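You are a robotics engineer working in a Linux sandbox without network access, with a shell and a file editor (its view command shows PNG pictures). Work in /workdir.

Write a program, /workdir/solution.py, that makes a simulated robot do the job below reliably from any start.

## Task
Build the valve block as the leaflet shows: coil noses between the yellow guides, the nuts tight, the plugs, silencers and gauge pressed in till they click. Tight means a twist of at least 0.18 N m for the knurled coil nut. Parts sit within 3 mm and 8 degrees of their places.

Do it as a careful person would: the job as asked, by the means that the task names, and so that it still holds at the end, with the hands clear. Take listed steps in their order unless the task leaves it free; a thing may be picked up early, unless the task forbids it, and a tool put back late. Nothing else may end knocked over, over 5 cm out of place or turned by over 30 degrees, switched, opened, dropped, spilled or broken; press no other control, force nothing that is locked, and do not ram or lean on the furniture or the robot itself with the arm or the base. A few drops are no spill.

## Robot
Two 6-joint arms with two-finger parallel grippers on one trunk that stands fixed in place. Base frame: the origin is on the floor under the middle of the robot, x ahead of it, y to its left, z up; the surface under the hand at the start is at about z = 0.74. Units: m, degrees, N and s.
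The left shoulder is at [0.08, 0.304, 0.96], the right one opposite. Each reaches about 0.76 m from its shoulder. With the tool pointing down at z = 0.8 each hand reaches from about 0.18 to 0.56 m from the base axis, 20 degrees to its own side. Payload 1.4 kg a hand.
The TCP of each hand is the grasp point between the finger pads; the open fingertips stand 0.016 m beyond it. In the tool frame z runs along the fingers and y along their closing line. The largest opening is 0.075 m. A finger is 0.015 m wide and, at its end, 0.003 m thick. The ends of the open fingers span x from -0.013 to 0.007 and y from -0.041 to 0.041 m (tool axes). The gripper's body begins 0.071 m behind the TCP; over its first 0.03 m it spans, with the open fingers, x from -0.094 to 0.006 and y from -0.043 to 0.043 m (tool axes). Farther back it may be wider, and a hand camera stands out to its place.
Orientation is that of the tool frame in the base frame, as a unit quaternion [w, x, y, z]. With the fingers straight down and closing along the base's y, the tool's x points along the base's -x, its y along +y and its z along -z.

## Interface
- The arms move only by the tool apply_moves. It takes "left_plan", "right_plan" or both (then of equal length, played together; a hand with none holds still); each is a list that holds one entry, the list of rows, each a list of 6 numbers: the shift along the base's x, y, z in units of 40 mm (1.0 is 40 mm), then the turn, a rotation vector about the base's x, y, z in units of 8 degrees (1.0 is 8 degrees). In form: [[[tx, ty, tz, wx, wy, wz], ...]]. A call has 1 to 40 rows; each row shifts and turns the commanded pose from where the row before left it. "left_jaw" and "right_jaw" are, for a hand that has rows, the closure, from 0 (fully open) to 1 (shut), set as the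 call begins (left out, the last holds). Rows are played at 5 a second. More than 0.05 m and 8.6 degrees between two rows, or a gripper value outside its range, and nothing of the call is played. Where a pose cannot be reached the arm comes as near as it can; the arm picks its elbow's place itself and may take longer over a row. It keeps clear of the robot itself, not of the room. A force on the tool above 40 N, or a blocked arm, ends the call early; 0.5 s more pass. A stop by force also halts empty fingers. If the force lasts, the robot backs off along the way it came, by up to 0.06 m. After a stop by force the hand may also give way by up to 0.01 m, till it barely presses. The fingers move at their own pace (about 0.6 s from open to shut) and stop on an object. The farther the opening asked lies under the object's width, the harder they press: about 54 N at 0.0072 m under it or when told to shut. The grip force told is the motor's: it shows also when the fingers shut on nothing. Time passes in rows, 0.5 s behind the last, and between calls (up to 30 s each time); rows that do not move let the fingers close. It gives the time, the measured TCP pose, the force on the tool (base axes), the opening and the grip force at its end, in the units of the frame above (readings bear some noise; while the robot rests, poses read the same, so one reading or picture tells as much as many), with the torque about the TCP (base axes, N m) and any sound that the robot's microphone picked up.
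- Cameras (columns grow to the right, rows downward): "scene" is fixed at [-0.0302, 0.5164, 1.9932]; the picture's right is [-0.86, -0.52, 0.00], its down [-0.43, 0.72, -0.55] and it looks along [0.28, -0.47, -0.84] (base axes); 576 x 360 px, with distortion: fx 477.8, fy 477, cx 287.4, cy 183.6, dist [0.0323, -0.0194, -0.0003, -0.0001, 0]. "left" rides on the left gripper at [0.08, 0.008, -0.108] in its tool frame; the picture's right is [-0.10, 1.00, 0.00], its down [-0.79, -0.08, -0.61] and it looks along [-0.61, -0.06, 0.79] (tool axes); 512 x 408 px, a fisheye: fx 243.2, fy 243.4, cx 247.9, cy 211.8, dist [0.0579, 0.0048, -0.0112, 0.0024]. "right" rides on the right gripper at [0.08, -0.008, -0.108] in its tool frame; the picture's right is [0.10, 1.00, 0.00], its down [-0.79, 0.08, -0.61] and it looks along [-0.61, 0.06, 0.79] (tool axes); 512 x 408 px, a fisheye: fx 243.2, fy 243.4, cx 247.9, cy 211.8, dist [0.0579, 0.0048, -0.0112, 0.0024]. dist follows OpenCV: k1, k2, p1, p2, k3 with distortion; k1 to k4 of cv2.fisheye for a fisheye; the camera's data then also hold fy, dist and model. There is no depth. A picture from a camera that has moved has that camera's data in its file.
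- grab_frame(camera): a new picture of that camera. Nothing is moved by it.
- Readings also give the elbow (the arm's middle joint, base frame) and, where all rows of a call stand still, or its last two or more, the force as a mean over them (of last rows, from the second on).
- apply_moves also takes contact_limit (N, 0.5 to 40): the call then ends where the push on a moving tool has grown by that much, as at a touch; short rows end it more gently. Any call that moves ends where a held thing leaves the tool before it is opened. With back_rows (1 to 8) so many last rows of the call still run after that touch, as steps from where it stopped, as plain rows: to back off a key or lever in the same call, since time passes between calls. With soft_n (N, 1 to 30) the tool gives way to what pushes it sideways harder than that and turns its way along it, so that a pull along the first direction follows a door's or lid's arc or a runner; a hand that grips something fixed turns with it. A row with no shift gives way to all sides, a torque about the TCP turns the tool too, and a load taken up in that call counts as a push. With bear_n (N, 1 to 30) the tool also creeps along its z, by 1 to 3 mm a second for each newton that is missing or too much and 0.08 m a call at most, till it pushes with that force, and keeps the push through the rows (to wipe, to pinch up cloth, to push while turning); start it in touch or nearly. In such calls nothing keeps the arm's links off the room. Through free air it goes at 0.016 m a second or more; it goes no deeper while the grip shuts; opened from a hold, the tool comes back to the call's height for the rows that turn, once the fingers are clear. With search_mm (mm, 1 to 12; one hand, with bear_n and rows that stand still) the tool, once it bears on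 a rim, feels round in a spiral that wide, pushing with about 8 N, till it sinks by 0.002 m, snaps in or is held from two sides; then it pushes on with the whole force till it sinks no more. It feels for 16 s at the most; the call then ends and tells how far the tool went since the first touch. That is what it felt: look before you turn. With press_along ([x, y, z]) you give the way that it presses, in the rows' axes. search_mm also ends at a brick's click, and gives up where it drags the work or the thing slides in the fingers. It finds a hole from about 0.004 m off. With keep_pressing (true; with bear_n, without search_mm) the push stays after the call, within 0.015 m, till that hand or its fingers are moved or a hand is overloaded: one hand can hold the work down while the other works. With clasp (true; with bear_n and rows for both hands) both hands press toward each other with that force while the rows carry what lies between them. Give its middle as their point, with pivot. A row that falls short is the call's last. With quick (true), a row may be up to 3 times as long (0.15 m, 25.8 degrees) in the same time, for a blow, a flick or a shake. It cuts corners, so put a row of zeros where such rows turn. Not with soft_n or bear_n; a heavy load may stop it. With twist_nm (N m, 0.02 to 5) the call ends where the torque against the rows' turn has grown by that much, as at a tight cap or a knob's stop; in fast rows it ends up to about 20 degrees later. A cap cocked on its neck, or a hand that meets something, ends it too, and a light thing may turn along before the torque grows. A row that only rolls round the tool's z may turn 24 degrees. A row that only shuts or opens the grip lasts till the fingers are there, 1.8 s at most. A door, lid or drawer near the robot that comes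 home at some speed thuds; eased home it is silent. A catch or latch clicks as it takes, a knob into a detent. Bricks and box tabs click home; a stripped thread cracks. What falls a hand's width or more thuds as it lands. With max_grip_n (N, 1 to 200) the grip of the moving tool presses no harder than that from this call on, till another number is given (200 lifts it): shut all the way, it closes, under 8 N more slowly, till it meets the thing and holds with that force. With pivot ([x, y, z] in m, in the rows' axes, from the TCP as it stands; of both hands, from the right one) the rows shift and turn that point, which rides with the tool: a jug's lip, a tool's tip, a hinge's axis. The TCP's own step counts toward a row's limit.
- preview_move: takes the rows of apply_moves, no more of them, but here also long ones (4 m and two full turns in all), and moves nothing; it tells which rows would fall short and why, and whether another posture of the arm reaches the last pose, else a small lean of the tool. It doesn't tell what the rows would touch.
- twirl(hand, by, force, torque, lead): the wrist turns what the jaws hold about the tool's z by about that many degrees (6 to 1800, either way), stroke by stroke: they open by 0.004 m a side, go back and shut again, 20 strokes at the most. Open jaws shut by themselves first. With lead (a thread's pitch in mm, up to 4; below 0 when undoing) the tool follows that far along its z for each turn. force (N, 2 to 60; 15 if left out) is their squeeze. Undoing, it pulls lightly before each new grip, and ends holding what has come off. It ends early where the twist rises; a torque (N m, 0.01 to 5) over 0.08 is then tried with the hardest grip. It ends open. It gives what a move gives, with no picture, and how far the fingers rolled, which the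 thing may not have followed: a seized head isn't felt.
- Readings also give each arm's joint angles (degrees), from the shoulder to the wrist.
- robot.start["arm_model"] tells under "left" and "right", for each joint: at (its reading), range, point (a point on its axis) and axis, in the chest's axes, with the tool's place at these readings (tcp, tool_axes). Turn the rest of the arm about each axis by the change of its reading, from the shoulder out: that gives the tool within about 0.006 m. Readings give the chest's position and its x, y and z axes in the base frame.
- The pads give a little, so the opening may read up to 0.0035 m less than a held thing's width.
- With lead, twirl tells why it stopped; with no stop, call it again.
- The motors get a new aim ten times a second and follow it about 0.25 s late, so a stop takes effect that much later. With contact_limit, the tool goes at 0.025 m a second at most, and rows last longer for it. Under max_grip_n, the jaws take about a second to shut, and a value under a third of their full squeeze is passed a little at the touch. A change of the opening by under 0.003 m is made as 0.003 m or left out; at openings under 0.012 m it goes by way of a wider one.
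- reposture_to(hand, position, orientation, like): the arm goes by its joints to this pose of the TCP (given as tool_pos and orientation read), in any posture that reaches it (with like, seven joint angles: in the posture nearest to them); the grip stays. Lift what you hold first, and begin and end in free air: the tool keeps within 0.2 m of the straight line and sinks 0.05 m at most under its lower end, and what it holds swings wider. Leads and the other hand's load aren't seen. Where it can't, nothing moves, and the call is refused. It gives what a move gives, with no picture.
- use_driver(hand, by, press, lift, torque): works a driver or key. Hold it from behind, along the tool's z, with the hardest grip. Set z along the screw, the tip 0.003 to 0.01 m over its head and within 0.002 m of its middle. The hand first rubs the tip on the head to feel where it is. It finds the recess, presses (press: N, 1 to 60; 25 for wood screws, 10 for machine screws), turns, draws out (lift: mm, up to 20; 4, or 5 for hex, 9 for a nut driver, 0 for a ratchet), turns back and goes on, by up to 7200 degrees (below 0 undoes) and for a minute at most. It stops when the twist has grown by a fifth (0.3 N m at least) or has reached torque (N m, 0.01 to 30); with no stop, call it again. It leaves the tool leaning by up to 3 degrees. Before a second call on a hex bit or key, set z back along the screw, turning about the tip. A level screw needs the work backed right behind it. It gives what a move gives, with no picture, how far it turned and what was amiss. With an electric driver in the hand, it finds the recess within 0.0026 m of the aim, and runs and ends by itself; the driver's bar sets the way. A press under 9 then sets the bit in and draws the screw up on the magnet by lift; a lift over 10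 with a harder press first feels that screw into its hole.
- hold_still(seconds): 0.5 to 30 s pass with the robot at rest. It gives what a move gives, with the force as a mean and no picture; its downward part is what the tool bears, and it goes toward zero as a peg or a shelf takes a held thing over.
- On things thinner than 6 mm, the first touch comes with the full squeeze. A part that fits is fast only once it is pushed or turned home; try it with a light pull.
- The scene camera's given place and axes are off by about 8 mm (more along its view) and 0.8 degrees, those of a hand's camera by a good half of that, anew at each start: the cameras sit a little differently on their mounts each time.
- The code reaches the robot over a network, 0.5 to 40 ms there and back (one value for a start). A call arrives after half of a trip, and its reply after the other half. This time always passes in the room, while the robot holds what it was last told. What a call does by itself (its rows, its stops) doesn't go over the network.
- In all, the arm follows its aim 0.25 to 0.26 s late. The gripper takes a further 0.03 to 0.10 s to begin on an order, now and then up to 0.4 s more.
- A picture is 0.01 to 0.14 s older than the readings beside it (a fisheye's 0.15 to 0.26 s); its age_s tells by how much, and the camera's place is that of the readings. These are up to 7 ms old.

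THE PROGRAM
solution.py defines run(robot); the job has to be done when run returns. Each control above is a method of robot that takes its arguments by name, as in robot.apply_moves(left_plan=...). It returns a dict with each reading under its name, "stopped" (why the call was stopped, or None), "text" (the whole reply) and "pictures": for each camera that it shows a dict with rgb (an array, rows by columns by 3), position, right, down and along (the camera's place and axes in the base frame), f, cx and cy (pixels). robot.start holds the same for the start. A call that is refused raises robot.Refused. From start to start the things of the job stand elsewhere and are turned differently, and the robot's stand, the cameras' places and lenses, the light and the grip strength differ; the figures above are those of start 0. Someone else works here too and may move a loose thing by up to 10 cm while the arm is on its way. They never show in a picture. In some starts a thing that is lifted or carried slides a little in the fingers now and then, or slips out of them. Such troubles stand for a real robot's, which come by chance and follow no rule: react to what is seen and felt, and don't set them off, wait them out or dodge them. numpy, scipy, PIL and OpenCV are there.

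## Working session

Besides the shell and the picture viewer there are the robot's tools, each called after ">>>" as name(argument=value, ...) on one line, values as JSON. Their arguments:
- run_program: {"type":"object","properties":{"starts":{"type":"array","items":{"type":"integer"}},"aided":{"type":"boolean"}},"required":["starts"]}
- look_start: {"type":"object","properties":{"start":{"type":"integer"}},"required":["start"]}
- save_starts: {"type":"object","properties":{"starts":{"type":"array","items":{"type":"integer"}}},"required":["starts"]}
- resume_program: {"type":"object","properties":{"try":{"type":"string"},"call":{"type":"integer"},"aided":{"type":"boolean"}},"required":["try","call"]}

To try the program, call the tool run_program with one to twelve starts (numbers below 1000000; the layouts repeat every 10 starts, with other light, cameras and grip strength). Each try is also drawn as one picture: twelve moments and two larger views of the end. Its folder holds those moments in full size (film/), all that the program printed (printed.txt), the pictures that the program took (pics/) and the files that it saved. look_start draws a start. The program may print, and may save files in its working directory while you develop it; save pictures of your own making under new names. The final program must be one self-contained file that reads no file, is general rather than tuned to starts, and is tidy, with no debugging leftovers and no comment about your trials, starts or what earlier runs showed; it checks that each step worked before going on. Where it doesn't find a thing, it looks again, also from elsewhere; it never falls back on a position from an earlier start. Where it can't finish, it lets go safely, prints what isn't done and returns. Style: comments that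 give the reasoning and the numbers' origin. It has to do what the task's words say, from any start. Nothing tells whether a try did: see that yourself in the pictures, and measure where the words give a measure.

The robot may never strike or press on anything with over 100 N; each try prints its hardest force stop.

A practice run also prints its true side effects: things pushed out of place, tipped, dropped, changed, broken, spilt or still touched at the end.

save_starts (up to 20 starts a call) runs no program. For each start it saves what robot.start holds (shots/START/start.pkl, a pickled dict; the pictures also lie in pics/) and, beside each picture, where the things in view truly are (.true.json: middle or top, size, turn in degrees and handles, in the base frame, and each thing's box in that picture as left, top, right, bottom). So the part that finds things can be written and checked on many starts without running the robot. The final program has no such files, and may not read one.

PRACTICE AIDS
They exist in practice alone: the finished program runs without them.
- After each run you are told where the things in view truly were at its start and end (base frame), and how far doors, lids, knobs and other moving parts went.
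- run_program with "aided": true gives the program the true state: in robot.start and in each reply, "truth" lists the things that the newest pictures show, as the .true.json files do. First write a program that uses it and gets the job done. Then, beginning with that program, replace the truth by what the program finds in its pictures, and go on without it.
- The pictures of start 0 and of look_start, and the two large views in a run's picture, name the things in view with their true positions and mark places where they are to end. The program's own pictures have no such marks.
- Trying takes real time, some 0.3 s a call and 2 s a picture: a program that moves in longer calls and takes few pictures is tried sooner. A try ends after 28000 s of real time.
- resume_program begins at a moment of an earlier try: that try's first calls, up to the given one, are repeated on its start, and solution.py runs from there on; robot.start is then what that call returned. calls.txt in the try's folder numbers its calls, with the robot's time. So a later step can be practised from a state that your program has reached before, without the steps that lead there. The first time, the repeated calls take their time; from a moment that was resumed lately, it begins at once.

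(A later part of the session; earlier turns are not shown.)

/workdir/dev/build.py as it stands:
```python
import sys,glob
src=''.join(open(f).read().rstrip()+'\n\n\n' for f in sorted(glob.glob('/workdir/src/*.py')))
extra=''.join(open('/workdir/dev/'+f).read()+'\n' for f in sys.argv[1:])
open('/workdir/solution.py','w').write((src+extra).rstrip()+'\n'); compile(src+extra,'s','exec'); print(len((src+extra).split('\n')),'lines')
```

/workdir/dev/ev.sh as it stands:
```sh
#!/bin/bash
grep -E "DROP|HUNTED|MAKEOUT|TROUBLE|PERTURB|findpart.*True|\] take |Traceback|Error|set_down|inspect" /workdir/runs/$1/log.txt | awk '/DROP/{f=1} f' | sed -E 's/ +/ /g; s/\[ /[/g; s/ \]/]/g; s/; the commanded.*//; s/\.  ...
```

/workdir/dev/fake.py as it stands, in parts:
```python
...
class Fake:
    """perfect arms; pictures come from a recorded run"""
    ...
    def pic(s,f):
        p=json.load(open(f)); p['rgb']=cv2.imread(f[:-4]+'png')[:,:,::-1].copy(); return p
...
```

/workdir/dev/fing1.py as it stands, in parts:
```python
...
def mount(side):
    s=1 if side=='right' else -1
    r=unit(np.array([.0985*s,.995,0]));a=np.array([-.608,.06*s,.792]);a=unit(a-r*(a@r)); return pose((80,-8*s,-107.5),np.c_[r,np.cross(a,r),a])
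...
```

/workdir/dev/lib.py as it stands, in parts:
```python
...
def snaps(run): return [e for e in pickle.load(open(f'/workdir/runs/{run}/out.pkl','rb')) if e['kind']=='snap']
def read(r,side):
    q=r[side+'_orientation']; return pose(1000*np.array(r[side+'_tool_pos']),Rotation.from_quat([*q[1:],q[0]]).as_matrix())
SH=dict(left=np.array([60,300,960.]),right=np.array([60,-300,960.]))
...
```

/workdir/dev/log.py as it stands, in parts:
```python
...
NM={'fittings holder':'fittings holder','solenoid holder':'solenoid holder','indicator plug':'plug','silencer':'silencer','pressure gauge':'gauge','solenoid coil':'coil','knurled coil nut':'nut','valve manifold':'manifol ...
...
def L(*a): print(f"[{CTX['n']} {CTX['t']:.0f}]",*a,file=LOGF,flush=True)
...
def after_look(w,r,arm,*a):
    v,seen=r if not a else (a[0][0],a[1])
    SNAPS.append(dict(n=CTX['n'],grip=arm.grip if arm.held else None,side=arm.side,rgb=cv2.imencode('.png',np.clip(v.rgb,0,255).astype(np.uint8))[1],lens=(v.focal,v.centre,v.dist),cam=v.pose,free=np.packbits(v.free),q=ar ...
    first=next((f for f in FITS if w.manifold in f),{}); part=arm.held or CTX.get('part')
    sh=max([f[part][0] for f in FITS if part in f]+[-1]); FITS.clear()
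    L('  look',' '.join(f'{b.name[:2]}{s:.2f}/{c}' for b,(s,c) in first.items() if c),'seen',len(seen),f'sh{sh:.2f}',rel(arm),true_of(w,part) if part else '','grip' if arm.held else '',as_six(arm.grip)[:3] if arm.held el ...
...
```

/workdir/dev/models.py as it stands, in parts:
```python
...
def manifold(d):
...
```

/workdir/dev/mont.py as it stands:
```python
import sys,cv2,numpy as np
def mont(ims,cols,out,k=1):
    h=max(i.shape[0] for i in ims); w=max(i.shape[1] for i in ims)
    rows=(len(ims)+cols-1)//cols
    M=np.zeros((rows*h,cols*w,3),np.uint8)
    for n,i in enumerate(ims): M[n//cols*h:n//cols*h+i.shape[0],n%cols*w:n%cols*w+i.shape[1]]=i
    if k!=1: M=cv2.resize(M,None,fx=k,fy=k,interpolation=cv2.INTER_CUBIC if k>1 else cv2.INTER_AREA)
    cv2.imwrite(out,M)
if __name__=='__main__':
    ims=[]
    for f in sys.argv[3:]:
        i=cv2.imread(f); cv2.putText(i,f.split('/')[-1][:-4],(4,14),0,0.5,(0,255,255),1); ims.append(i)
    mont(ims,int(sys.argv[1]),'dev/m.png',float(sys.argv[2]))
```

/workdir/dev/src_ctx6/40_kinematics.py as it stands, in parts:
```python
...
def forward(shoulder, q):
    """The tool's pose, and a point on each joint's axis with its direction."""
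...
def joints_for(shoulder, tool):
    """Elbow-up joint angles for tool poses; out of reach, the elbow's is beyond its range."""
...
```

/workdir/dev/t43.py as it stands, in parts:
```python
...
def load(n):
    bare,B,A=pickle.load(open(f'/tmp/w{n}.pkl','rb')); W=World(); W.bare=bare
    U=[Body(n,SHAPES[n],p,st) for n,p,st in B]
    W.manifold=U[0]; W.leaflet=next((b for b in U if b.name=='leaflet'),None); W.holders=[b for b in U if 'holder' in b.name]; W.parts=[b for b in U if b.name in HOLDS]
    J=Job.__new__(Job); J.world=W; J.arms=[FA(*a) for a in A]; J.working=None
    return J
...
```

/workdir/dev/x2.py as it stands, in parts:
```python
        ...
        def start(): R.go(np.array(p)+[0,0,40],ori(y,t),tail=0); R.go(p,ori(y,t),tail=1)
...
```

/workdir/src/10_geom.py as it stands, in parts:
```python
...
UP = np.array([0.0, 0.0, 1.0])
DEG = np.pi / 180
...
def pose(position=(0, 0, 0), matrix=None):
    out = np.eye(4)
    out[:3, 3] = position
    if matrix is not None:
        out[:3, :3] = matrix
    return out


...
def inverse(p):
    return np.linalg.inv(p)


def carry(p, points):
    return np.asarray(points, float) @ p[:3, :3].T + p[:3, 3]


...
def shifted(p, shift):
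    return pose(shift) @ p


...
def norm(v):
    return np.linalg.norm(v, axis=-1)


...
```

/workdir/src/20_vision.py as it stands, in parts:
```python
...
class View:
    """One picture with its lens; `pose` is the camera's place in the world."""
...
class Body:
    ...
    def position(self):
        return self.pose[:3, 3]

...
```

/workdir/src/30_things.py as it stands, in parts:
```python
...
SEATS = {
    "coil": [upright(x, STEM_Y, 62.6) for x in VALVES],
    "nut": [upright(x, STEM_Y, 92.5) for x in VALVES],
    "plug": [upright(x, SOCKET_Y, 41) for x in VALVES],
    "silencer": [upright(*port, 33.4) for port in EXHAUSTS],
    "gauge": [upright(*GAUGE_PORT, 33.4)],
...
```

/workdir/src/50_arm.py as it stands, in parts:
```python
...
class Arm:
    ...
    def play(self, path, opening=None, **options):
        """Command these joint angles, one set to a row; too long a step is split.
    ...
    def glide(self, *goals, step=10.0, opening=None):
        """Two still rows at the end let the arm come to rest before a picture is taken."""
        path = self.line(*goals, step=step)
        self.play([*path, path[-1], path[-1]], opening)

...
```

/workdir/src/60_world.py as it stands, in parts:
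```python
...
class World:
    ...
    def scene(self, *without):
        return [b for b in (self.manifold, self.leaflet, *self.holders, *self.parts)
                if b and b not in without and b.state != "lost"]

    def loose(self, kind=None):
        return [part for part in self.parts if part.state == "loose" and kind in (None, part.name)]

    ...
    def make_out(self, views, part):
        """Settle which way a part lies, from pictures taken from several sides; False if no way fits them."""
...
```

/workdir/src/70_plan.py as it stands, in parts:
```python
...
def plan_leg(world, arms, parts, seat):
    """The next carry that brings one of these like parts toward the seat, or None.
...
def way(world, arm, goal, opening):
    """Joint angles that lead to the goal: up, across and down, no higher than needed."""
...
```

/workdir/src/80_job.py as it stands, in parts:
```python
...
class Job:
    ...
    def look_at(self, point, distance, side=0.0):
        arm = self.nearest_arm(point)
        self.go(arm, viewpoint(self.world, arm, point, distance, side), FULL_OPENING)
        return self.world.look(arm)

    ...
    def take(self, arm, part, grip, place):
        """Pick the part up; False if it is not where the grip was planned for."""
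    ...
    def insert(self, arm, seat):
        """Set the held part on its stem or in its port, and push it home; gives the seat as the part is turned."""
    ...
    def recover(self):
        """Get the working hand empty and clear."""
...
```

```bash
cd /workdir; for s in 21 22 25 27 24; do echo == $s; dev/ev.sh 016_start$s | sed 's/^\[0 0\] //' | grep -v "^findpart\|^HUNTED" | head -44 | cut -c1-70 | tr '\n' '|'; echo; done; cat runs/016_start23/pics/049_left.json | head -c 900
```

```text
== 21
DROP coil [580.2 397.3 819]|TROUBLE dropped on purpose|MAKEOUT True [589.2 461.8 765.6] up [0 0 -1] |take left coil w42.5 tilt-125 [589 462 781]|take left coil w42.5 tilt-130 [589 464 781]|set_down left [300 95 752]|take left coil w42.5 tilt50 [297 95 752]|PERTURB holder [-4.9 -58 0] -5.4244570885778955|take left coil w24 tilt45 [626 348 750]|inspect solenoid holder|take left coil w24 tilt45 [631 406 750]|set_down left [300 110 740]|take left coil w24 tilt15 [302 110 740]|take left nut w25.6 tilt-5 [563 384 750]|DROP nut [533.1 296.9 826.5]|TROUBLE dropped on purpose|MAKEOUT True [566 296.2 758.9] up [-0 0 -1] |take left nut w25.6 tilt-135 [566 296 767]|set_down left [300 118 752]|take left nut w25.6 tilt50 [298 119 752]|take left nut w25.6 tilt55 [300 121 752]|PERTURB nut [21.6 46.3 0]|take left nut w25.6 tilt20 [571 508 750]|MAKEOUT True [548.9 464.7 758.1] up [0 -0 1] |take left nut w25.6 tilt0 [549 465 750]|inspect solenoid holder|take left nut w25.6 tilt0 [550 463 750]|take left plug w15.4 tilt40 [418 -121 750]|DROP plug [420.8 -118.2 794.7]|TROUBLE dropped on purpose|MAKEOUT True [372.3 -55.1 748.4] up [-0 1 0] |take right plug w21 tilt85 [358 -53 748]|set_down right [277 3 748]|take left plug w21 tilt50 [276 3 748]|TROUBLE the fingers missed the plug|take left plug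 w21 tilt50 [275 2 749]|TROUBLE the fingers missed the plug|take left plug w21 tilt50 [277 3 750]|TROUBLE the fingers missed the plug|take left plug w21 tilt50 [279 1 751]|TROUBLE the fingers missed the plug|take left plug w21 tilt50 [278 1 749]|TROUBLE the fingers missed the plug|TROUBLE a step failed again and again|
== 22
DROP coil [457.3 285.2 807.5]|TROUBLE dropped on purpose|MAKEOUT True [448.4 283.1 774.8] up [0.1 1 -0.1] |take left coil w24 tilt-40 [462 289 776]|set_down left [300 0 740]|take right coil w24 tilt10 [303 -1 740]|MAKEOUT True [305 1.4 756.8] up [-0 -1 0] |take left coil w24 tilt50 [294 -9 757]|set_down left [410 0 740]|take right coil w24 tilt10 [405 3 740]|PERTURB holder [-47.9 -5.3 0] -13.819646806989738|take right coil w24 tilt35 [447 152 750]|inspect solenoid holder|take right coil w24 tilt35 [447 152 750]|inspect solenoid holder|take right coil w24 tilt45 [504 171 750]|take right nut w25.6 tilt25 [423 133 750]|DROP nut [447 -104.3 862.6]|TROUBLE dropped on purpose|MAKEOUT True [445.8 -102 748] up [0 0 1] |take right nut w25.6 tilt0 [446 -102 740]|TROUBLE the nut is no longer there|take right nut w25.6 tilt0 [446 -103 740]|TROUBLE the nut is no longer there|take right nut w25.6 tilt0 [446 -103 740]|PERTURB nut [-20.7 75.8 0]|take left nut w25.6 tilt30 [375 330 750]|MAKEOUT True [397.4 259.7 758.1] up [0 -0 1] |take left nut w25.6 tilt25 [381 262 750]|inspect solenoid holder|take left nut w25.6 tilt25 [381 264 750]|MAKEOUT True [402.5 189.1 758.1] up [-0 -0 1] |take left nut w25.6 tilt-20 [403 189 750]|take right plug w21 tilt5 [433 -441 750]|DROP plug [406 -295.6 830.7]|TROUBLE dropped on purpose|MAKEOUT True [412.7 -266.8 748.2] up [-0 1 0] |take right plug w21 tilt115 [414 -281 748]|set_down right [293 -13 748]|take left plug w21 tilt50 [292 -8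 748]|set_down left [410 0 740]|take right plug w21 tilt10 [408 -0 740]|PERTURB holder [33.2 88.3 0] -20.104387858977667|take right plug w21 tilt5 [459 -278 750]|
== 25
DROP coil [559.3 276.1 787.4]|TROUBLE dropped on purpose|MAKEOUT True [549.8 272.8 775.9] up [0 1 -0] |take left coil w24 tilt-35 [563 279 776]|set_down left [290 110 740]|take left coil w24 tilt45 [508 381 750]|PERTURB holder [-42.7 -76.4 0] 18.186425857681364|take left coil w24 tilt40 [488 261 750]|MAKEOUT True [536.6 327.4 764.9] up [-0 0 1] |take left coil w24 tilt40 [290 112 740]|MAKEOUT True [290.9 105.7 756.2] up [0 -1 -0] |take left coil w24 tilt45 [295 120 756]|take left nut w25.6 tilt40 [445 344 750]|DROP nut [498.2 308.5 799.4]|TROUBLE dropped on purpose|MAKEOUT True [498.2 309.4 758.1] up [0 -0 1] |take left nut w25.6 tilt40 [477 247 750]|PERTURB nut [32.7 34.9 0]|take left nut w25.6 tilt35 [506 327 750]|MAKEOUT True [499.2 308.7 758.1] up [0 -0 1] |take left nut w25.6 tilt35 [499 309 750]|take left nut w25.6 tilt35 [501 308 750]|take left nut w25.6 tilt0 [500 308 750]|set_down left [280 0 740]|take right nut w25.6 tilt30 [280 -0 740]|take right plug w15.4 tilt45 [431 -258 750]|DROP plug [487.4 -229.6 826.2]|TROUBLE dropped on purpose|MAKEOUT True [509 -264.4 758.5] up [0 1 0] |take right plug w21 tilt-85 [504 -251 758]|TROUBLE no grip brings a plug to its place|MAKEOUT True [509 -264.5 758.7] up [0 1 0] |MAKEOUT True [450.8 -220.2 764.7] up [0 -0 1] |MAKEOUT True [435.8 -339.7 764.7] up [-0 -0 1] |take right plug w21 tilt-85 [504 -250 758]|TROUBLE no grip brings a plug to its place|MAKEOUT True [508.7 -264.6 758.8] up [0 1 0] |MAKEOUT True [450.7 -219.8 764.7] up [0 -0 1] |MAKEOUT True [436.4 -338.3 764.7] up [0 -0 1] |take right plug w21 tilt-85 [504 -249 758]|TROUBLE no grip brings a plug to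 its place|MAKEOUT True [509.5 -264 758.7] up [0 1 0] |MAKEOUT True [450.8 -219.6 764.7] up [0 -0 1] |MAKEOUT True [435.5 -338.8 764.7] up [-0 -0 1] |
== 27
DROP coil [654.5 193.4 869.7]|TROUBLE dropped on purpose|MAKEOUT True [697.9 311.2 752.3] up [1 0 -0] |take left coil w42.5 tilt135 [685 318 752]|set_down left [340 125 752]|take left coil w42.5 tilt50 [338 124 752]|TROUBLE the coil does not go down|set_down left [330 70 740]|take left coil w42.5 tilt40 [363 75 750]|MAKEOUT True [362.9 71.1 755] up [0 -0 1] |take left coil w42.5 tilt40 [562 341 750]|PERTURB holder [37.5 -13 0] 7.370299741132733|take left coil w42.5 tilt30 [363 71 740]|TROUBLE the part slipped out of the fingers|MAKEOUT True [404.5 101.6 755.1] up [-0 0 1] |take left coil w42.5 tilt30 [404 102 740]|take left nut w25.6 tilt35 [540 350 750]|inspect solenoid holder|take left nut w25.6 tilt35 [540 350 750]|inspect solenoid holder|take left nut w25.6 tilt35 [540 350 750]|inspect solenoid holder|take left nut w25.6 tilt35 [540 350 750]|inspect solenoid holder|take left nut w25.6 tilt35 [540 350 750]|inspect solenoid holder|take left nut w25.6 tilt35 [540 350 750]|inspect solenoid holder|take left nut w25.6 tilt35 [540 350 750]|inspect solenoid holder|take left nut w25.6 tilt35 [540 350 750]|inspect solenoid holder|take left nut w25.6 tilt35 [540 350 750]|inspect solenoid holder|take left nut w25.6 tilt35 [540 350 750]|TROUBLE no nut could be fetched|inspect solenoid holder|take left nut w25.6 tilt35 [540 350 750]|inspect solenoid holder|take left nut w25.6 tilt35 [540 350 750]|inspect solenoid holder|take left nut w25.6 tilt35 [540 350 750]|inspect solenoid holder|take left nut w25.6 tilt35 [540 350 750]|
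== 24
DROP coil [452.7 257.7 789.8]|TROUBLE dropped on purpose|MAKEOUT True [442.3 262.3 774.9] up [-0.1 1 -0.1] |take left coil w24 tilt-40 [456 255 776]|set_down left [290 110 740]|take left coil w24 tilt45 [290 108 740]|MAKEOUT True [289.4 106.8 755.6] up [0 -1 -0] |take left coil w24 tilt50 [293 121 756]|PERTURB holder [3.8 -30.9 0] -7.174256557928931|take left coil w24 tilt40 [490 276 750]|MAKEOUT True [504.1 355.1 765.1] up [-0 0 1] |take left coil w24 tilt50 [511 317 750]|inspect solenoid holder|take left coil w24 tilt35 [489 384 750]|MAKEOUT True [486.1 308.8 765] up [0 0 1] |take left coil w24 tilt45 [486 309 750]|take left nut w25.6 tilt40 [451 397 750]|DROP nut [547 243.3 841.7]|TROUBLE dropped on purpose|MAKEOUT False [485.2 356 769.7] up [0 0 1] |MAKEOUT False [517.4 276.1 756.3] up [0 0 1] |MAKEOUT True [516.8 274.6 748.9] up [-0 -0 -1] |take left nut w25.6 tilt-165 [517 275 757]|set_down left [280 0 756]|take left nut w25.6 tilt140 [284 -1 756]|MAKEOUT True [282.2 7.4 748.1] up [-0 -0 1] |take left nut w25.6 tilt40 [282 7 740]|take left nut w25.6 tilt40 [407 345 750]|PERTURB nut [-6.9 -92.1 0]|take right nut w25.6 tilt35 [389 202 750]|MAKEOUT True [392.9 291.3 758.1] up [-0 -0 1] |take right nut w25.6 tilt30 [278 -84 740]|MAKEOUT True [281.4 4.1 748.1] up [0 -0 1] |take right nut w25.6 tilt30 [281 4 740]|take right nut w25.6 tilt30 [285 3 740]|TROUBLE the nut is no longer there|take right nut w25.6 tilt30 [289 -0 740]|MAKEOUT True [322.2 41.5 749.3] up [-0 0 -1] |take left nut w25.6 tilt140 [322 41 757]|MAKEOUT True [321.4 43 748.1] up [0 -0 1] |take right nut w25.6 tilt30 [322 43 740]|take right nut w25.6 tilt30 [326 40 740]|TROUBLE the nut does not go in|set_down right [290 -140 740]|
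{"position": [0.5197, 0.4152, 0.9071], "right": [0.738, 0.6747, 0.0068], "down": [0.3114, -0.3496, 0.8836], "along": [0.5986, -0.6501, -0.4682], "f": 243.2, "cx": 247.9, "cy": 211.8, "fy": 243.4, "dist": [0.0579, 0.0048, -0.0112, 0.0024], "model": "fisheye", "age_s": 0.242}
```

```bash
cd /workdir; python3 - <<'E'
import pickle
S=pickle.load(open('runs/013_start10/snaps.pkl','rb'))
seen=set()
for s in S:
    for t in s['truth'] or []:
        if t.get('tilt',0)>5 and (t['name'],t['tilt']) not in seen and len(seen)<3 and t['tilt']>60: seen.add((t['name'],t['tilt'])); print(s['n'],t)
E
grep -n -B7 -A1 "left the tool\|slipped" runs/013_start10/log.txt | head -30 | sed -E 's/ +/ /g' | cut -c1-200; grep -c "left the tool" runs/01[36]_*/log.txt | tr '\n' ' '; grep -B6 -A1 "slipped" runs/016_start27/log.txt | sed -E 's/ +/ /g' | cut -c1-170
```

```text
198 {'name': 'knurled coil nut', 'centre': [0.493, 0.041, 0.763], 'size': [0.026, 0.026, 0.016], 'yaw': 2.0, 'tilt': 90, 'foot_top_z': [0.746, 0.781]}
306 {'name': 'knurled coil nut', 'centre': [0.501, -0.159, 0.869], 'size': [0.026, 0.026, 0.016], 'yaw': -127.0, 'tilt': 94, 'foot_top_z': [0.85, 0.888]}
342 {'name': 'knurled coil nut', 'centre': [0.505, -0.163, 0.856], 'size': [0.026, 0.026, 0.016], 'yaw': -128.0, 'tilt': 95, 'foot_top_z': [0.837, 0.875]}
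242-[188 447] look nu0.56/77 nu0.77/65 so0.70/155 seen 2 sh0.56 tool [482.8 60.4 769.1] ERR [ 2. -0.6 0.3] tilt 0 
243-[189 448] play r 2 tool [483.8 63.6 773.3] F [-2.2 -1.7 0.8] w 36.7
244-[190 449] play r 2 tool [483.6 62.8 769.6] F [-1.1 -1.4 0.7] w 36.7
245-[191 450] play r 1 tool [483.9 62.9 769.9] F [-0.4 -1.4 0.1] w 24.7
246-[192 452] play r 8 tool [481.9 59.9 786.1] F [ 0.4 0.5 -1.6] w 24.5
247-[192 452] insert right [ 393. -179. 833.]
248-[192 452] carry_to right [ 393. -179. 833.] 23.8 90
249:[193 454] TEXT apply_moves stopped in row 4 (right hand): the held thing left the tool; the commanded pose is now the measured one
250:[194 455] TROUBLE the part slipped out of the fingers
251-[194 455] recover
runs/013_start10/log.txt:1 runs/013_start11/log.txt:0 runs/013_start12/log.txt:0 runs/013_start13/log.txt:0 runs/013_start14/log.txt:0 runs/013_start15/log.txt:2 runs/013_start16/log.txt:0 runs/013_start17/log.txt:2 runs/013_start18/log.txt:0 runs/013_start19/log.txt:0 runs/016_start20/log.txt:0 runs/016_start21/log.txt:0 runs/016_start22/log.txt:0 runs/016_start23/log.txt:0 runs/016_start24/log.txt:0 runs/016_start25/log.txt:0 runs/016_start26/log.txt:0 runs/016_start27/log.txt:0 [0 0] play l 4 tool [366.3 66.8 763.9] F [-1.5 0.4 1.2] w 53.1
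[0 0] play l 4 tool [367.7 66.5 763.2] F [-0.8 0.6 0.1] w 53.1
[0 0] play l 1 tool [367. 66.2 763.3] F [ 0.7 -0.6 -0.1] w 41.2
[0 0] play l 8 tool [363.9 67.7 783.6] F [-0.3 0. -1.3] w 41.2
[0 0] insert left [599. 95. 803.]
[0 0] carry_to left [599. 95. 803.] 53.5 0
[0 0] TROUBLE the part slipped out of the fingers
[0 0] recover
```

```bash
cd /workdir; grep -n -A16 "take left plug w21 tilt50" runs/016_start21/log.txt | head -36 | sed -E 's/ +/ /g; s/\[0 0\]//' | cut -c1-150; echo; grep -n -A12 "take right nut w25.6 tilt0" runs/016_start22/log.txt | head -14 | sed -E 's/ +/ /g; s/\[0 0\]//' | cut -c1-150; echo;  grep -n -A8 "take left nut w25.6 tilt35" runs/016_start27/log.txt | head -12 | sed -E 's/ +/ /g; s/\[0 0\]//' | cut -c1-150; head -5 runs/016_start21/calls.txt | cut -c1-200
```

```text
467: take left plug w21 tilt50 [276. 3. 748.]
468- park right
469- play r 26 tool [ 314.5 -389.2 989.7] F [ 1. -0.1 0.1] w 33.0
470- play l 31 tool [303.4 18. 828.9] F [-0.9 2.1 0.7] w 32.1
471- look fi0.74/412 pl0.65/62 pl0.92/75 si0.82/71 si0.81/81 seen 4 sh0.65 tool [303.3 18.2 828.7] 
472- play l 8 tool [310.8 11.4 804.9] F [-2. 1.6 3.9] w 32.1
473- look pl0.70/60 pl0.91/75 si0.82/72 si0.89/80 fi0.71/426 seen 4 sh0.70 tool [311.4 11.6 804.7] 
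474- play l 9 tool [324.8 3.6 792. ] F [-2.7 2.1 5.1] w 32.1
475- look pl0.66/44 pl0.81/75 si0.80/79 si0.89/79 fi0.71/442 seen 4 sh0.66 tool [325.4 3.5 791.9] 
476- play l 4 tool [324.2 -3. 787.6] F [0.6 0.4 5.3] w 32.1
477- play l 4 tool [324. -2.5 789. ] F [-1.8 0.8 4.4] w 32.1
478- play l 4 tool [324.1 -2.5 789. ] F [-1.7 0.5 4.6] w 32.1
479- play l 4 tool [323.8 -3.1 789.8] F [-0.8 1.3 5.7] w 32.1
480- play l 4 tool [324.3 -2.7 790. ] F [-2.3 0.4 5.8] w 32.1
481- play l 1 tool [329.8 -4.6 793.2] F [-1.2 0.6 -0.2] w 0.0
482- TROUBLE the fingers missed the plug
483- recover
--
488: take left plug w21 tilt50 [275. 2. 749.]
489- play l 5 tool [302.9 15.2 827.1] F [ 1.3 -1. -0.4] w 32.1
490- look fi0.81/347 pl0.69/68 pl0.93/75 si0.79/81 si0.75/57 seen 4 sh0.69 tool [302.5 15.2 826.6] 
491- play l 8 tool [309.1 9.7 798.3] F [ 0.2 -1.1 1.6] w 32.1
492- look pl0.74/39 pl0.87/75 si0.72/58 si0.81/78 fi0.73/425 seen 4 sh0.74 tool [308.6 8.6 797.8] 
493- play l 8 tool [320.8 0. 785.4] F [-1.8 0.5 4.5] w 32.1
494- look pl0.74/46 pl0.84/75 si0.84/44 si0.81/70 fi0.73/423 seen 4 sh0.74 tool [321.3 -0.1 785.2] 
495- play l 4 tool [321.4 -1.8 787. ] F [-2.8 0.6 4.6] w 32.1
496- play l 4 tool [321. -2.5 788.7] F [-3.2 -1.5 5.3] w 32.1
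497- play l 4 tool [320.7 -2.6 789. ] F [-2.3 -1.3 5.9] w 32.1
498- play l 4 tool [320.6 -2.6 789.1] F [-2.7 -0.9 5.4] w 32.1
499- play l 4 tool [320.7 -2.8 789.5] F [-1.7 -1.9 4.6] w 32.1
500- play l 1 tool [321.8 -3.6 793. ] F [-3.4 0.6 -0.3] w 0.0
501- TROUBLE the fingers missed the plug
502- recover
503- play l 1 tool [324.3 -4.3 794.4] F [-0.5 -0.2 -0.8] w 11.1
504- play l 6 tool [325.5 -4.9 820.9] F [-0.7 -0.3 0. ] w 11.1
--

286: take right nut w25.6 tilt0 [ 446. -102. 740.]
287- play r 9 tool [ 444.2 -102.1 827.7] F [ 4.2 1.6 -0.2] w 36.9
288- look nu0.88/64 ma0.80/803 seen 1 sh0.92 tool [ 444.5 -103.2 826.4] 
289- play r 8 tool [ 444.7 -101.8 789.5] F [-1. -1.6 1.2] w 36.9
290- look nu0.87/38 ma0.70/564 seen 1 sh0.87 tool [ 445. -101.3 789.4] 
291- play r 7 tool [ 444.1 -100.8 760.8] F [-6.2 -3.9 2.1] w 36.9
292- look ma0.59/351 seen 1 sh0.00 tool [ 444.5 -101.5 760.8] 
293- TROUBLE the nut is no longer there
294- recover
295- play r 1 tool [ 444.5 -100.2 761.2] F [0.7 0.3 0.6] w 48.0
296- play r 6 tool [ 443.2 -100.8 786.7] F [ 0.8 0.3 -0.7] w 48.0
297- fit_part nut [ 430. -160. 832.]
298- fetch nut [ 430. -160. 832.]
299: take right nut w25.6 tilt0 [ 446. -103. 740.]

274: take left nut w25.6 tilt35 [540. 350. 750.]
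275- play l 19 tool [538.8 345. 843.6] F [ 0.2 -0.5 1.8] w 36.2
276- look so0.08/182 nu0.11/80 nu0.01/79 nu0.00/76 ma0.67/61 seen 0 sh0.01 tool [539.2 343.2 843.9] 
277- inspect solenoid holder
278- look_at 230 0
279- play l 16 tool [575.7 383.3 880. ] F [-3.6 -0.5 0.3] w 75.1
280- look so0.06/141 co0.21/176 nu0.17/72 nu0.03/73 nu0.04/71 ma0.71/620 seen 0 sh0.06 tool [576. 383.5 880. ] 
281- look_at 230 45
282- play l 9 tool [585.3 370.3 874.4] F [-0.7 -0.2 -0.6] w 75.1
--
287: take left nut w25.6 tilt35 [540. 350. 750.]
288- play l 18 tool [535.8 347.3 835.3] F [ 1.9 0.1 -0.3] w 37.1
1 0.8 s reposture_to
2 1.5 s reposture_to
3 5.0 s apply_moves
4 5.0 s grab_frame
5 7.6 s apply_moves
```

```bash
cd /workdir; ls runs/016_start21/film; tail -3 runs/016_start21/calls.txt; ls runs/016_start21/pics/*.png | tail -4; python3 - <<'E'
import cv2,glob,sys
sys.path.insert(0,'dev')
from mont import mont
F=sorted(glob.glob('runs/016_start21/film/*'))
P=sorted(glob.glob('runs/016_start21/pics/*.png'))
ims=[cv2.resize(cv2.imread(f),(640,400)) for f in F[-4:-2]]+[cv2.resize(cv2.imread(f),(502,400)) for f in P[-3:-1]]
import numpy as np
cv2.imwrite('dev/m.png',np.vstack([np.hstack(ims[:2]),np.hstack([*ims[2:],np.zeros((400,276,3),np.uint8)])]))
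E
```

```text
00_0s.png
01_33s.png
02_75s.png
03_108s.png
04_175s.png
05_228s.png
06_331s.png
07_419s.png
08_526s.png
09_650s.png
10_810s.png
11_982s.png
389 973.1 s apply_moves
390 974.4 s apply_moves
391 981.5 s apply_moves
runs/016_start21/pics/413_left.png
runs/016_start21/pics/424_left.png
runs/016_start21/pics/426_left.png
runs/016_start21/pics/428_left.png
```

View /workdir/dev/m.png

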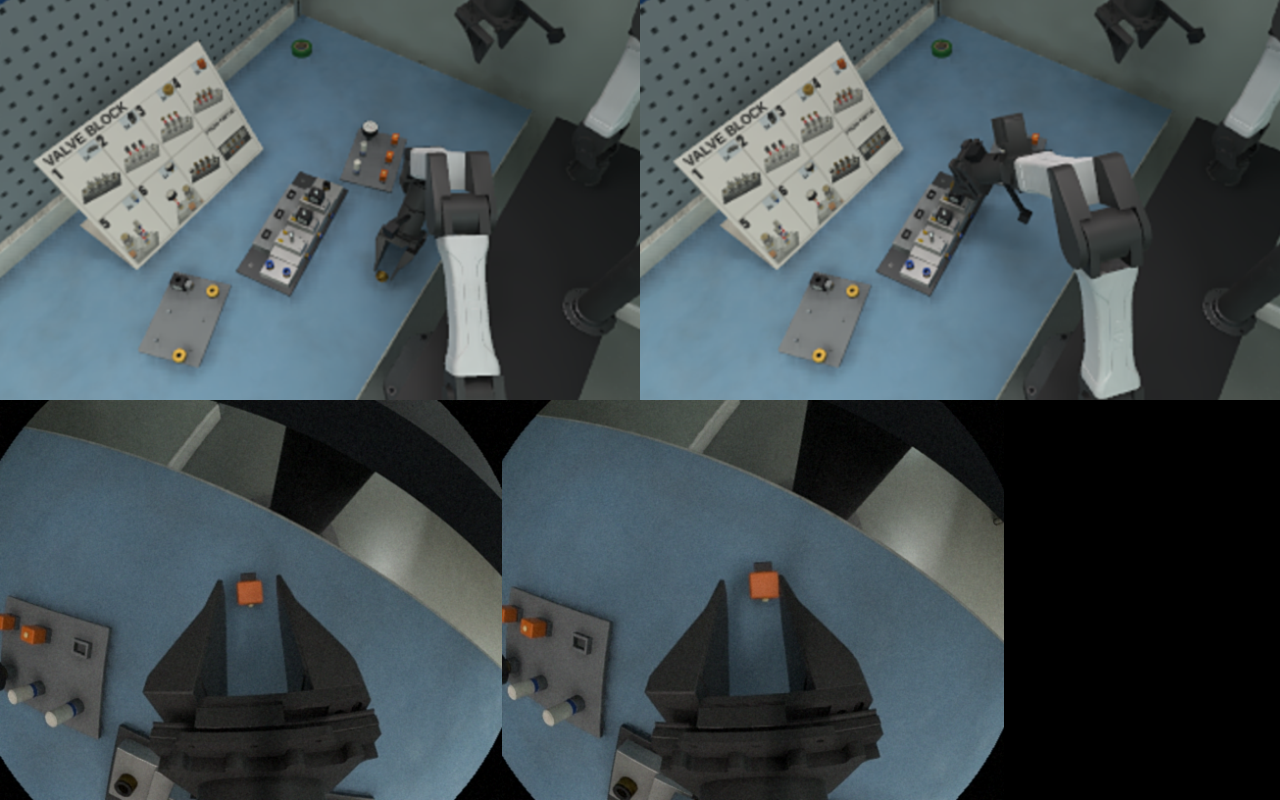

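```bash
cd /workdir/dev; python3 - <<'E'
from fake import *
f=Fake('016_start21')
for side,fn in f.P[-9:]:
    t=View(f.pic(fn)).pose@inverse(f.mount[side]); print(fn[-14:],t[:3,3],joints_for(SH[side],t)/DEG)
m=f.start['arm_model']['left']; print(m['range'],m['at'])
E
```

```text
Traceback (most recent call last):
  File "<stdin>", line 2, in <module>
  File "/workdir/dev/fake.py", line 8, in __init__
    n=int(run.split('start')[1]); s.start=pickle.load(open(f'/workdir/shots/{n}/start.pkl','rb')); s.P=[]
                                                      ~~~~^^^^^^^^^^^^^^^^^^^^^^^^^^^^^^^^^^^^^^
FileNotFoundError: [Errno 2] No such file or directory: '/workdir/shots/21/start.pkl'
```

```bash
cd /workdir/dev; python3 - <<'E'
from fake import *
st=pickle.load(open('/workdir/shots/0/start.pkl','rb')); mount=inverse(read(st,'left'))@View(st['pictures']['left']).pose
for fn in sorted(glob.glob('/workdir/runs/016_start21/pics/*left.json'))[-9:]:
    p=json.load(open(fn)); p['rgb']=cv2.imread(fn[:-4]+'png')[:,:,::-1].copy()
    t=View(p).pose@inverse(mount); print(fn[-14:],t[:3,3],joints_for(SH['left'],t)/DEG)
m=st['arm_model']['left']; print(m['range'],m['at'])
E
```

```text
/395_left.json [317.81   6.21 829.98] [-30.57  55.93  73.35  72.37 -33.7  -54.22]
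/397_left.json [314.44   6.55 792.23] [-30.34  55.83  82.2   59.56 -34.34 -58.88]
/399_left.json [314.99   4.74 788.67] [-30.35  56.68  81.79  58.87 -35.16 -57.53]
/409_left.json [317.53   7.18 833.51] [-29.57  53.74  77.58  68.77 -36.55 -54.4 ]
/411_left.json [319.08   4.35 805.29] [-29.81  56.01  79.6   62.82 -36.1  -57.38]
/413_left.json [315.61   8.18 814.07] [-29.96  58.1   74.55  70.75 -35.06 -55.78]
/424_left.json [316.58   5.77 834.37] [-30.41  56.8   71.83  75.23 -34.4  -55.97]
/426_left.json [319.49   1.77 804.78] [-30.45  56.01  78.85  62.87 -34.99 -57.49]
/428_left.json [335.76 -12.34 792.09] [-31.18  60.04  72.74  61.74 -34.75 -55.58]
[[-148.0, 173.0], [-88.0, 118.0], [0.0, 0.0], [2.0, 175.0], [-88.0, 88.0], [2.0, 178.0], [-118.0, 118.0]] [-12.61, 6.81, 0.0, 99.13, 74.35, 91.01, -12.53]
```

```bash
cd /workdir/dev; python3 - <<'E'
from fake import *
st=pickle.load(open('/workdir/shots/0/start.pkl','rb')); mount=inverse(read(st,'left'))@View(st['pictures']['left']).pose
for fn in sorted(glob.glob('/workdir/runs/016_start21/pics/*left.json'))[-3:]:
    p=json.load(open(fn)); p['rgb']=cv2.imread(fn[:-4]+'png')[:,:,::-1].copy()
    t=View(p).pose@inverse(mount); print(fn[-14:],t[:3,2],carry(t,[(-94,y,z) for y in(-43,43) for z in(-71,-101)]+[(80,8,-108)]).round().tolist(),forward(SH['left'],joints_for(SH['left'],t))[1][2:5].round().tolist())
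E
grep -n -B3 -A22 "take left plug w21 tilt50" ../runs/016_start22/log.txt | sed -E 's/ +/ /g; s/\[0 0\]//' | cut -c1-110 | grep play | head -12
```

```text
/424_left.json [-0.57 -0.32 -0.75] [[439.0, 32.0, 824.0], [456.0, 42.0, 847.0], [393.0, 105.0, 828.0], [410.0, 114.0, 851.0], [324.0, 13.0, 969.0]] [[268.0, 178.0, 1105.0], [465.0, 62.0, 999.0], [439.0, 77.0, 931.0]]
/426_left.json [-0.51 -0.37 -0.78] [[442.0, 31.0, 803.0], [457.0, 42.0, 826.0], [394.0, 102.0, 800.0], [409.0, 113.0, 823.0], [317.0, 15.0, 939.0]] [[266.0, 179.0, 1108.0], [452.0, 69.0, 977.0], [433.0, 81.0, 907.0]]
/428_left.json [-0.47 -0.38 -0.8 ] [[459.0, 12.0, 797.0], [473.0, 23.0, 821.0], [415.0, 85.0, 788.0], [429.0, 96.0, 812.0], [325.0, 7.0, 925.0]] [[273.0, 171.0, 1092.0], [461.0, 57.0, 969.0], [446.0, 67.0, 898.0]]
486- play r 1 tool [299.5 4.6 770.1] F [ 0.1 1.2 -0.3] w 32.9
487- play r 7 tool [298.4 4.2 800.5] F [ 0.5 0.2 -1.2] w 32.9
490- play r 41 tool [ 216.1 -519.6 988.5] F [0. 0.4 0.2] w 32.9
491- play l 17 tool [308.2 16. 828.7] F [1.4 0.1 0.9] w 31.6
493- play l 8 tool [308.3 13.9 789.3] F [ 1.4 -0.8 0. ] w 31.6
495- play l 6 tool [306.9 13.3 761.8] F [-3. 1. 1.5] w 31.6
497- play l 4 tool [307.3 15.2 760.5] F [-0.8 -0.1 1.2] w 31.6
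498- play l 1 tool [307.2 14.3 760.7] F [ 0.2 0.1 -0.3] w 21.1
499- play l 8 tool [305.9 14.3 783.3] F [ 0.7 0.2 -0.5] w 21.1
502- play l 21 tool [407.8 9.7 789.8] F [-0.3 0. 0. ] w 21.1
505- play l 14 tool [405.8 9.9 765.7] F [0.5 0.2 2. ] w 21.1
507- play l 1 tool [405.3 9. 765.3] F [ 1.9 0. -0.6] w 32.9
```

```bash
cd /workdir/dev; cat x8.py; sed -i "s/SNAPS.append(dict(n=CTX\['n'\],/SNAPS.append(dict(tag=CTX.get('tag'),n=CTX['n'],/" log.py; cat > xd.py <<'E'
# data on fallen parts
def truths(kind): return [t for t in CTX['truth'] or [] if NM.get(t['name'])==kind]
def build(s):
    w=s.world; rng=np.random.default_rng(int(abs(w.manifold.position[0])*1e3)); C=w.manifold.pose@inverse(CTX['M'])
    for kind in SEATS:
        for k in range(len(SEATS[kind])):
            try:
                seat=w.manifold.pose@SEATS[kind][k]; CTX['tag']=None
                plan=plan_leg(w,s.arms,w.loose(kind),seat) if w.loose(kind) else None
                if not plan: continue
                arm,part,place,grip,goal=plan
                if not s.take(arm,part,grip,place): part.state='junk'; continue
                path=way(w,arm,shifted(goal,UP*40)@grip.tool,arm.opening); cut=min(int(rng.uniform(1,9)),len(path)-3)
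                arm.play(path[:cut]); last=part.middle; L('DROP',kind,last)
                part.state,arm.held='lost',None; arm.play([*path[cut:cut+2],path[cut+1],path[cut+1]],arm.opening+14)
                arm.glide(shifted(arm.tool,UP*30),step=8)
                found=None; last=last*(1,1,0)+UP*760
                for side in(0,60):
                    CTX['tag']=(kind,k,'first',last); s.look_at(last,240,side)
                T=[carry(C,np.array(t['centre'])*1e3) for t in truths(kind)]
                T=[c for c in T if all(norm(c-p.middle)>12 for p in w.scene() if p.name==kind)]
                if not T: L('GONE'); continue
                c=min(T,key=lambda c:norm(c-last)); L('TRUE',c,[t['tilt'] for t in truths(kind)])
                CTX['tag']=(kind,k,'close',c)
                views=[s.look_at(c+rng.normal(size=3)*3,190,side)[0] for side in(50,-50,0)]
                part.pose=pose(c-UP*part.shape.height/2); p0=part.pose
                if not(w.make_out(views,part) and norm(part.middle-c)<12): part.pose=p0
                part.state='junk'
            except Trouble as t:
                L('TROUBLE',t)
                if s.working.held: s.working.held.state='junk'
                s.recover()
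Job.build=build
E
cd ..; python3 dev/build.py log.py xd.py x8.py
```

```text
_run=run; _init=Job.__init__
def _keep(s,r): CTX['job']=s; _init(s,r)
Job.__init__=_keep
def run(robot):
    try: _run(Spy(robot))
    except Exception: L(traceback.format_exc()); print(traceback.format_exc()[-300:])
    n=sum(p.state=='home' for p in CTX['job'].world.parts); L('DONE',n); print('home',n); dump()
2137 lines
```

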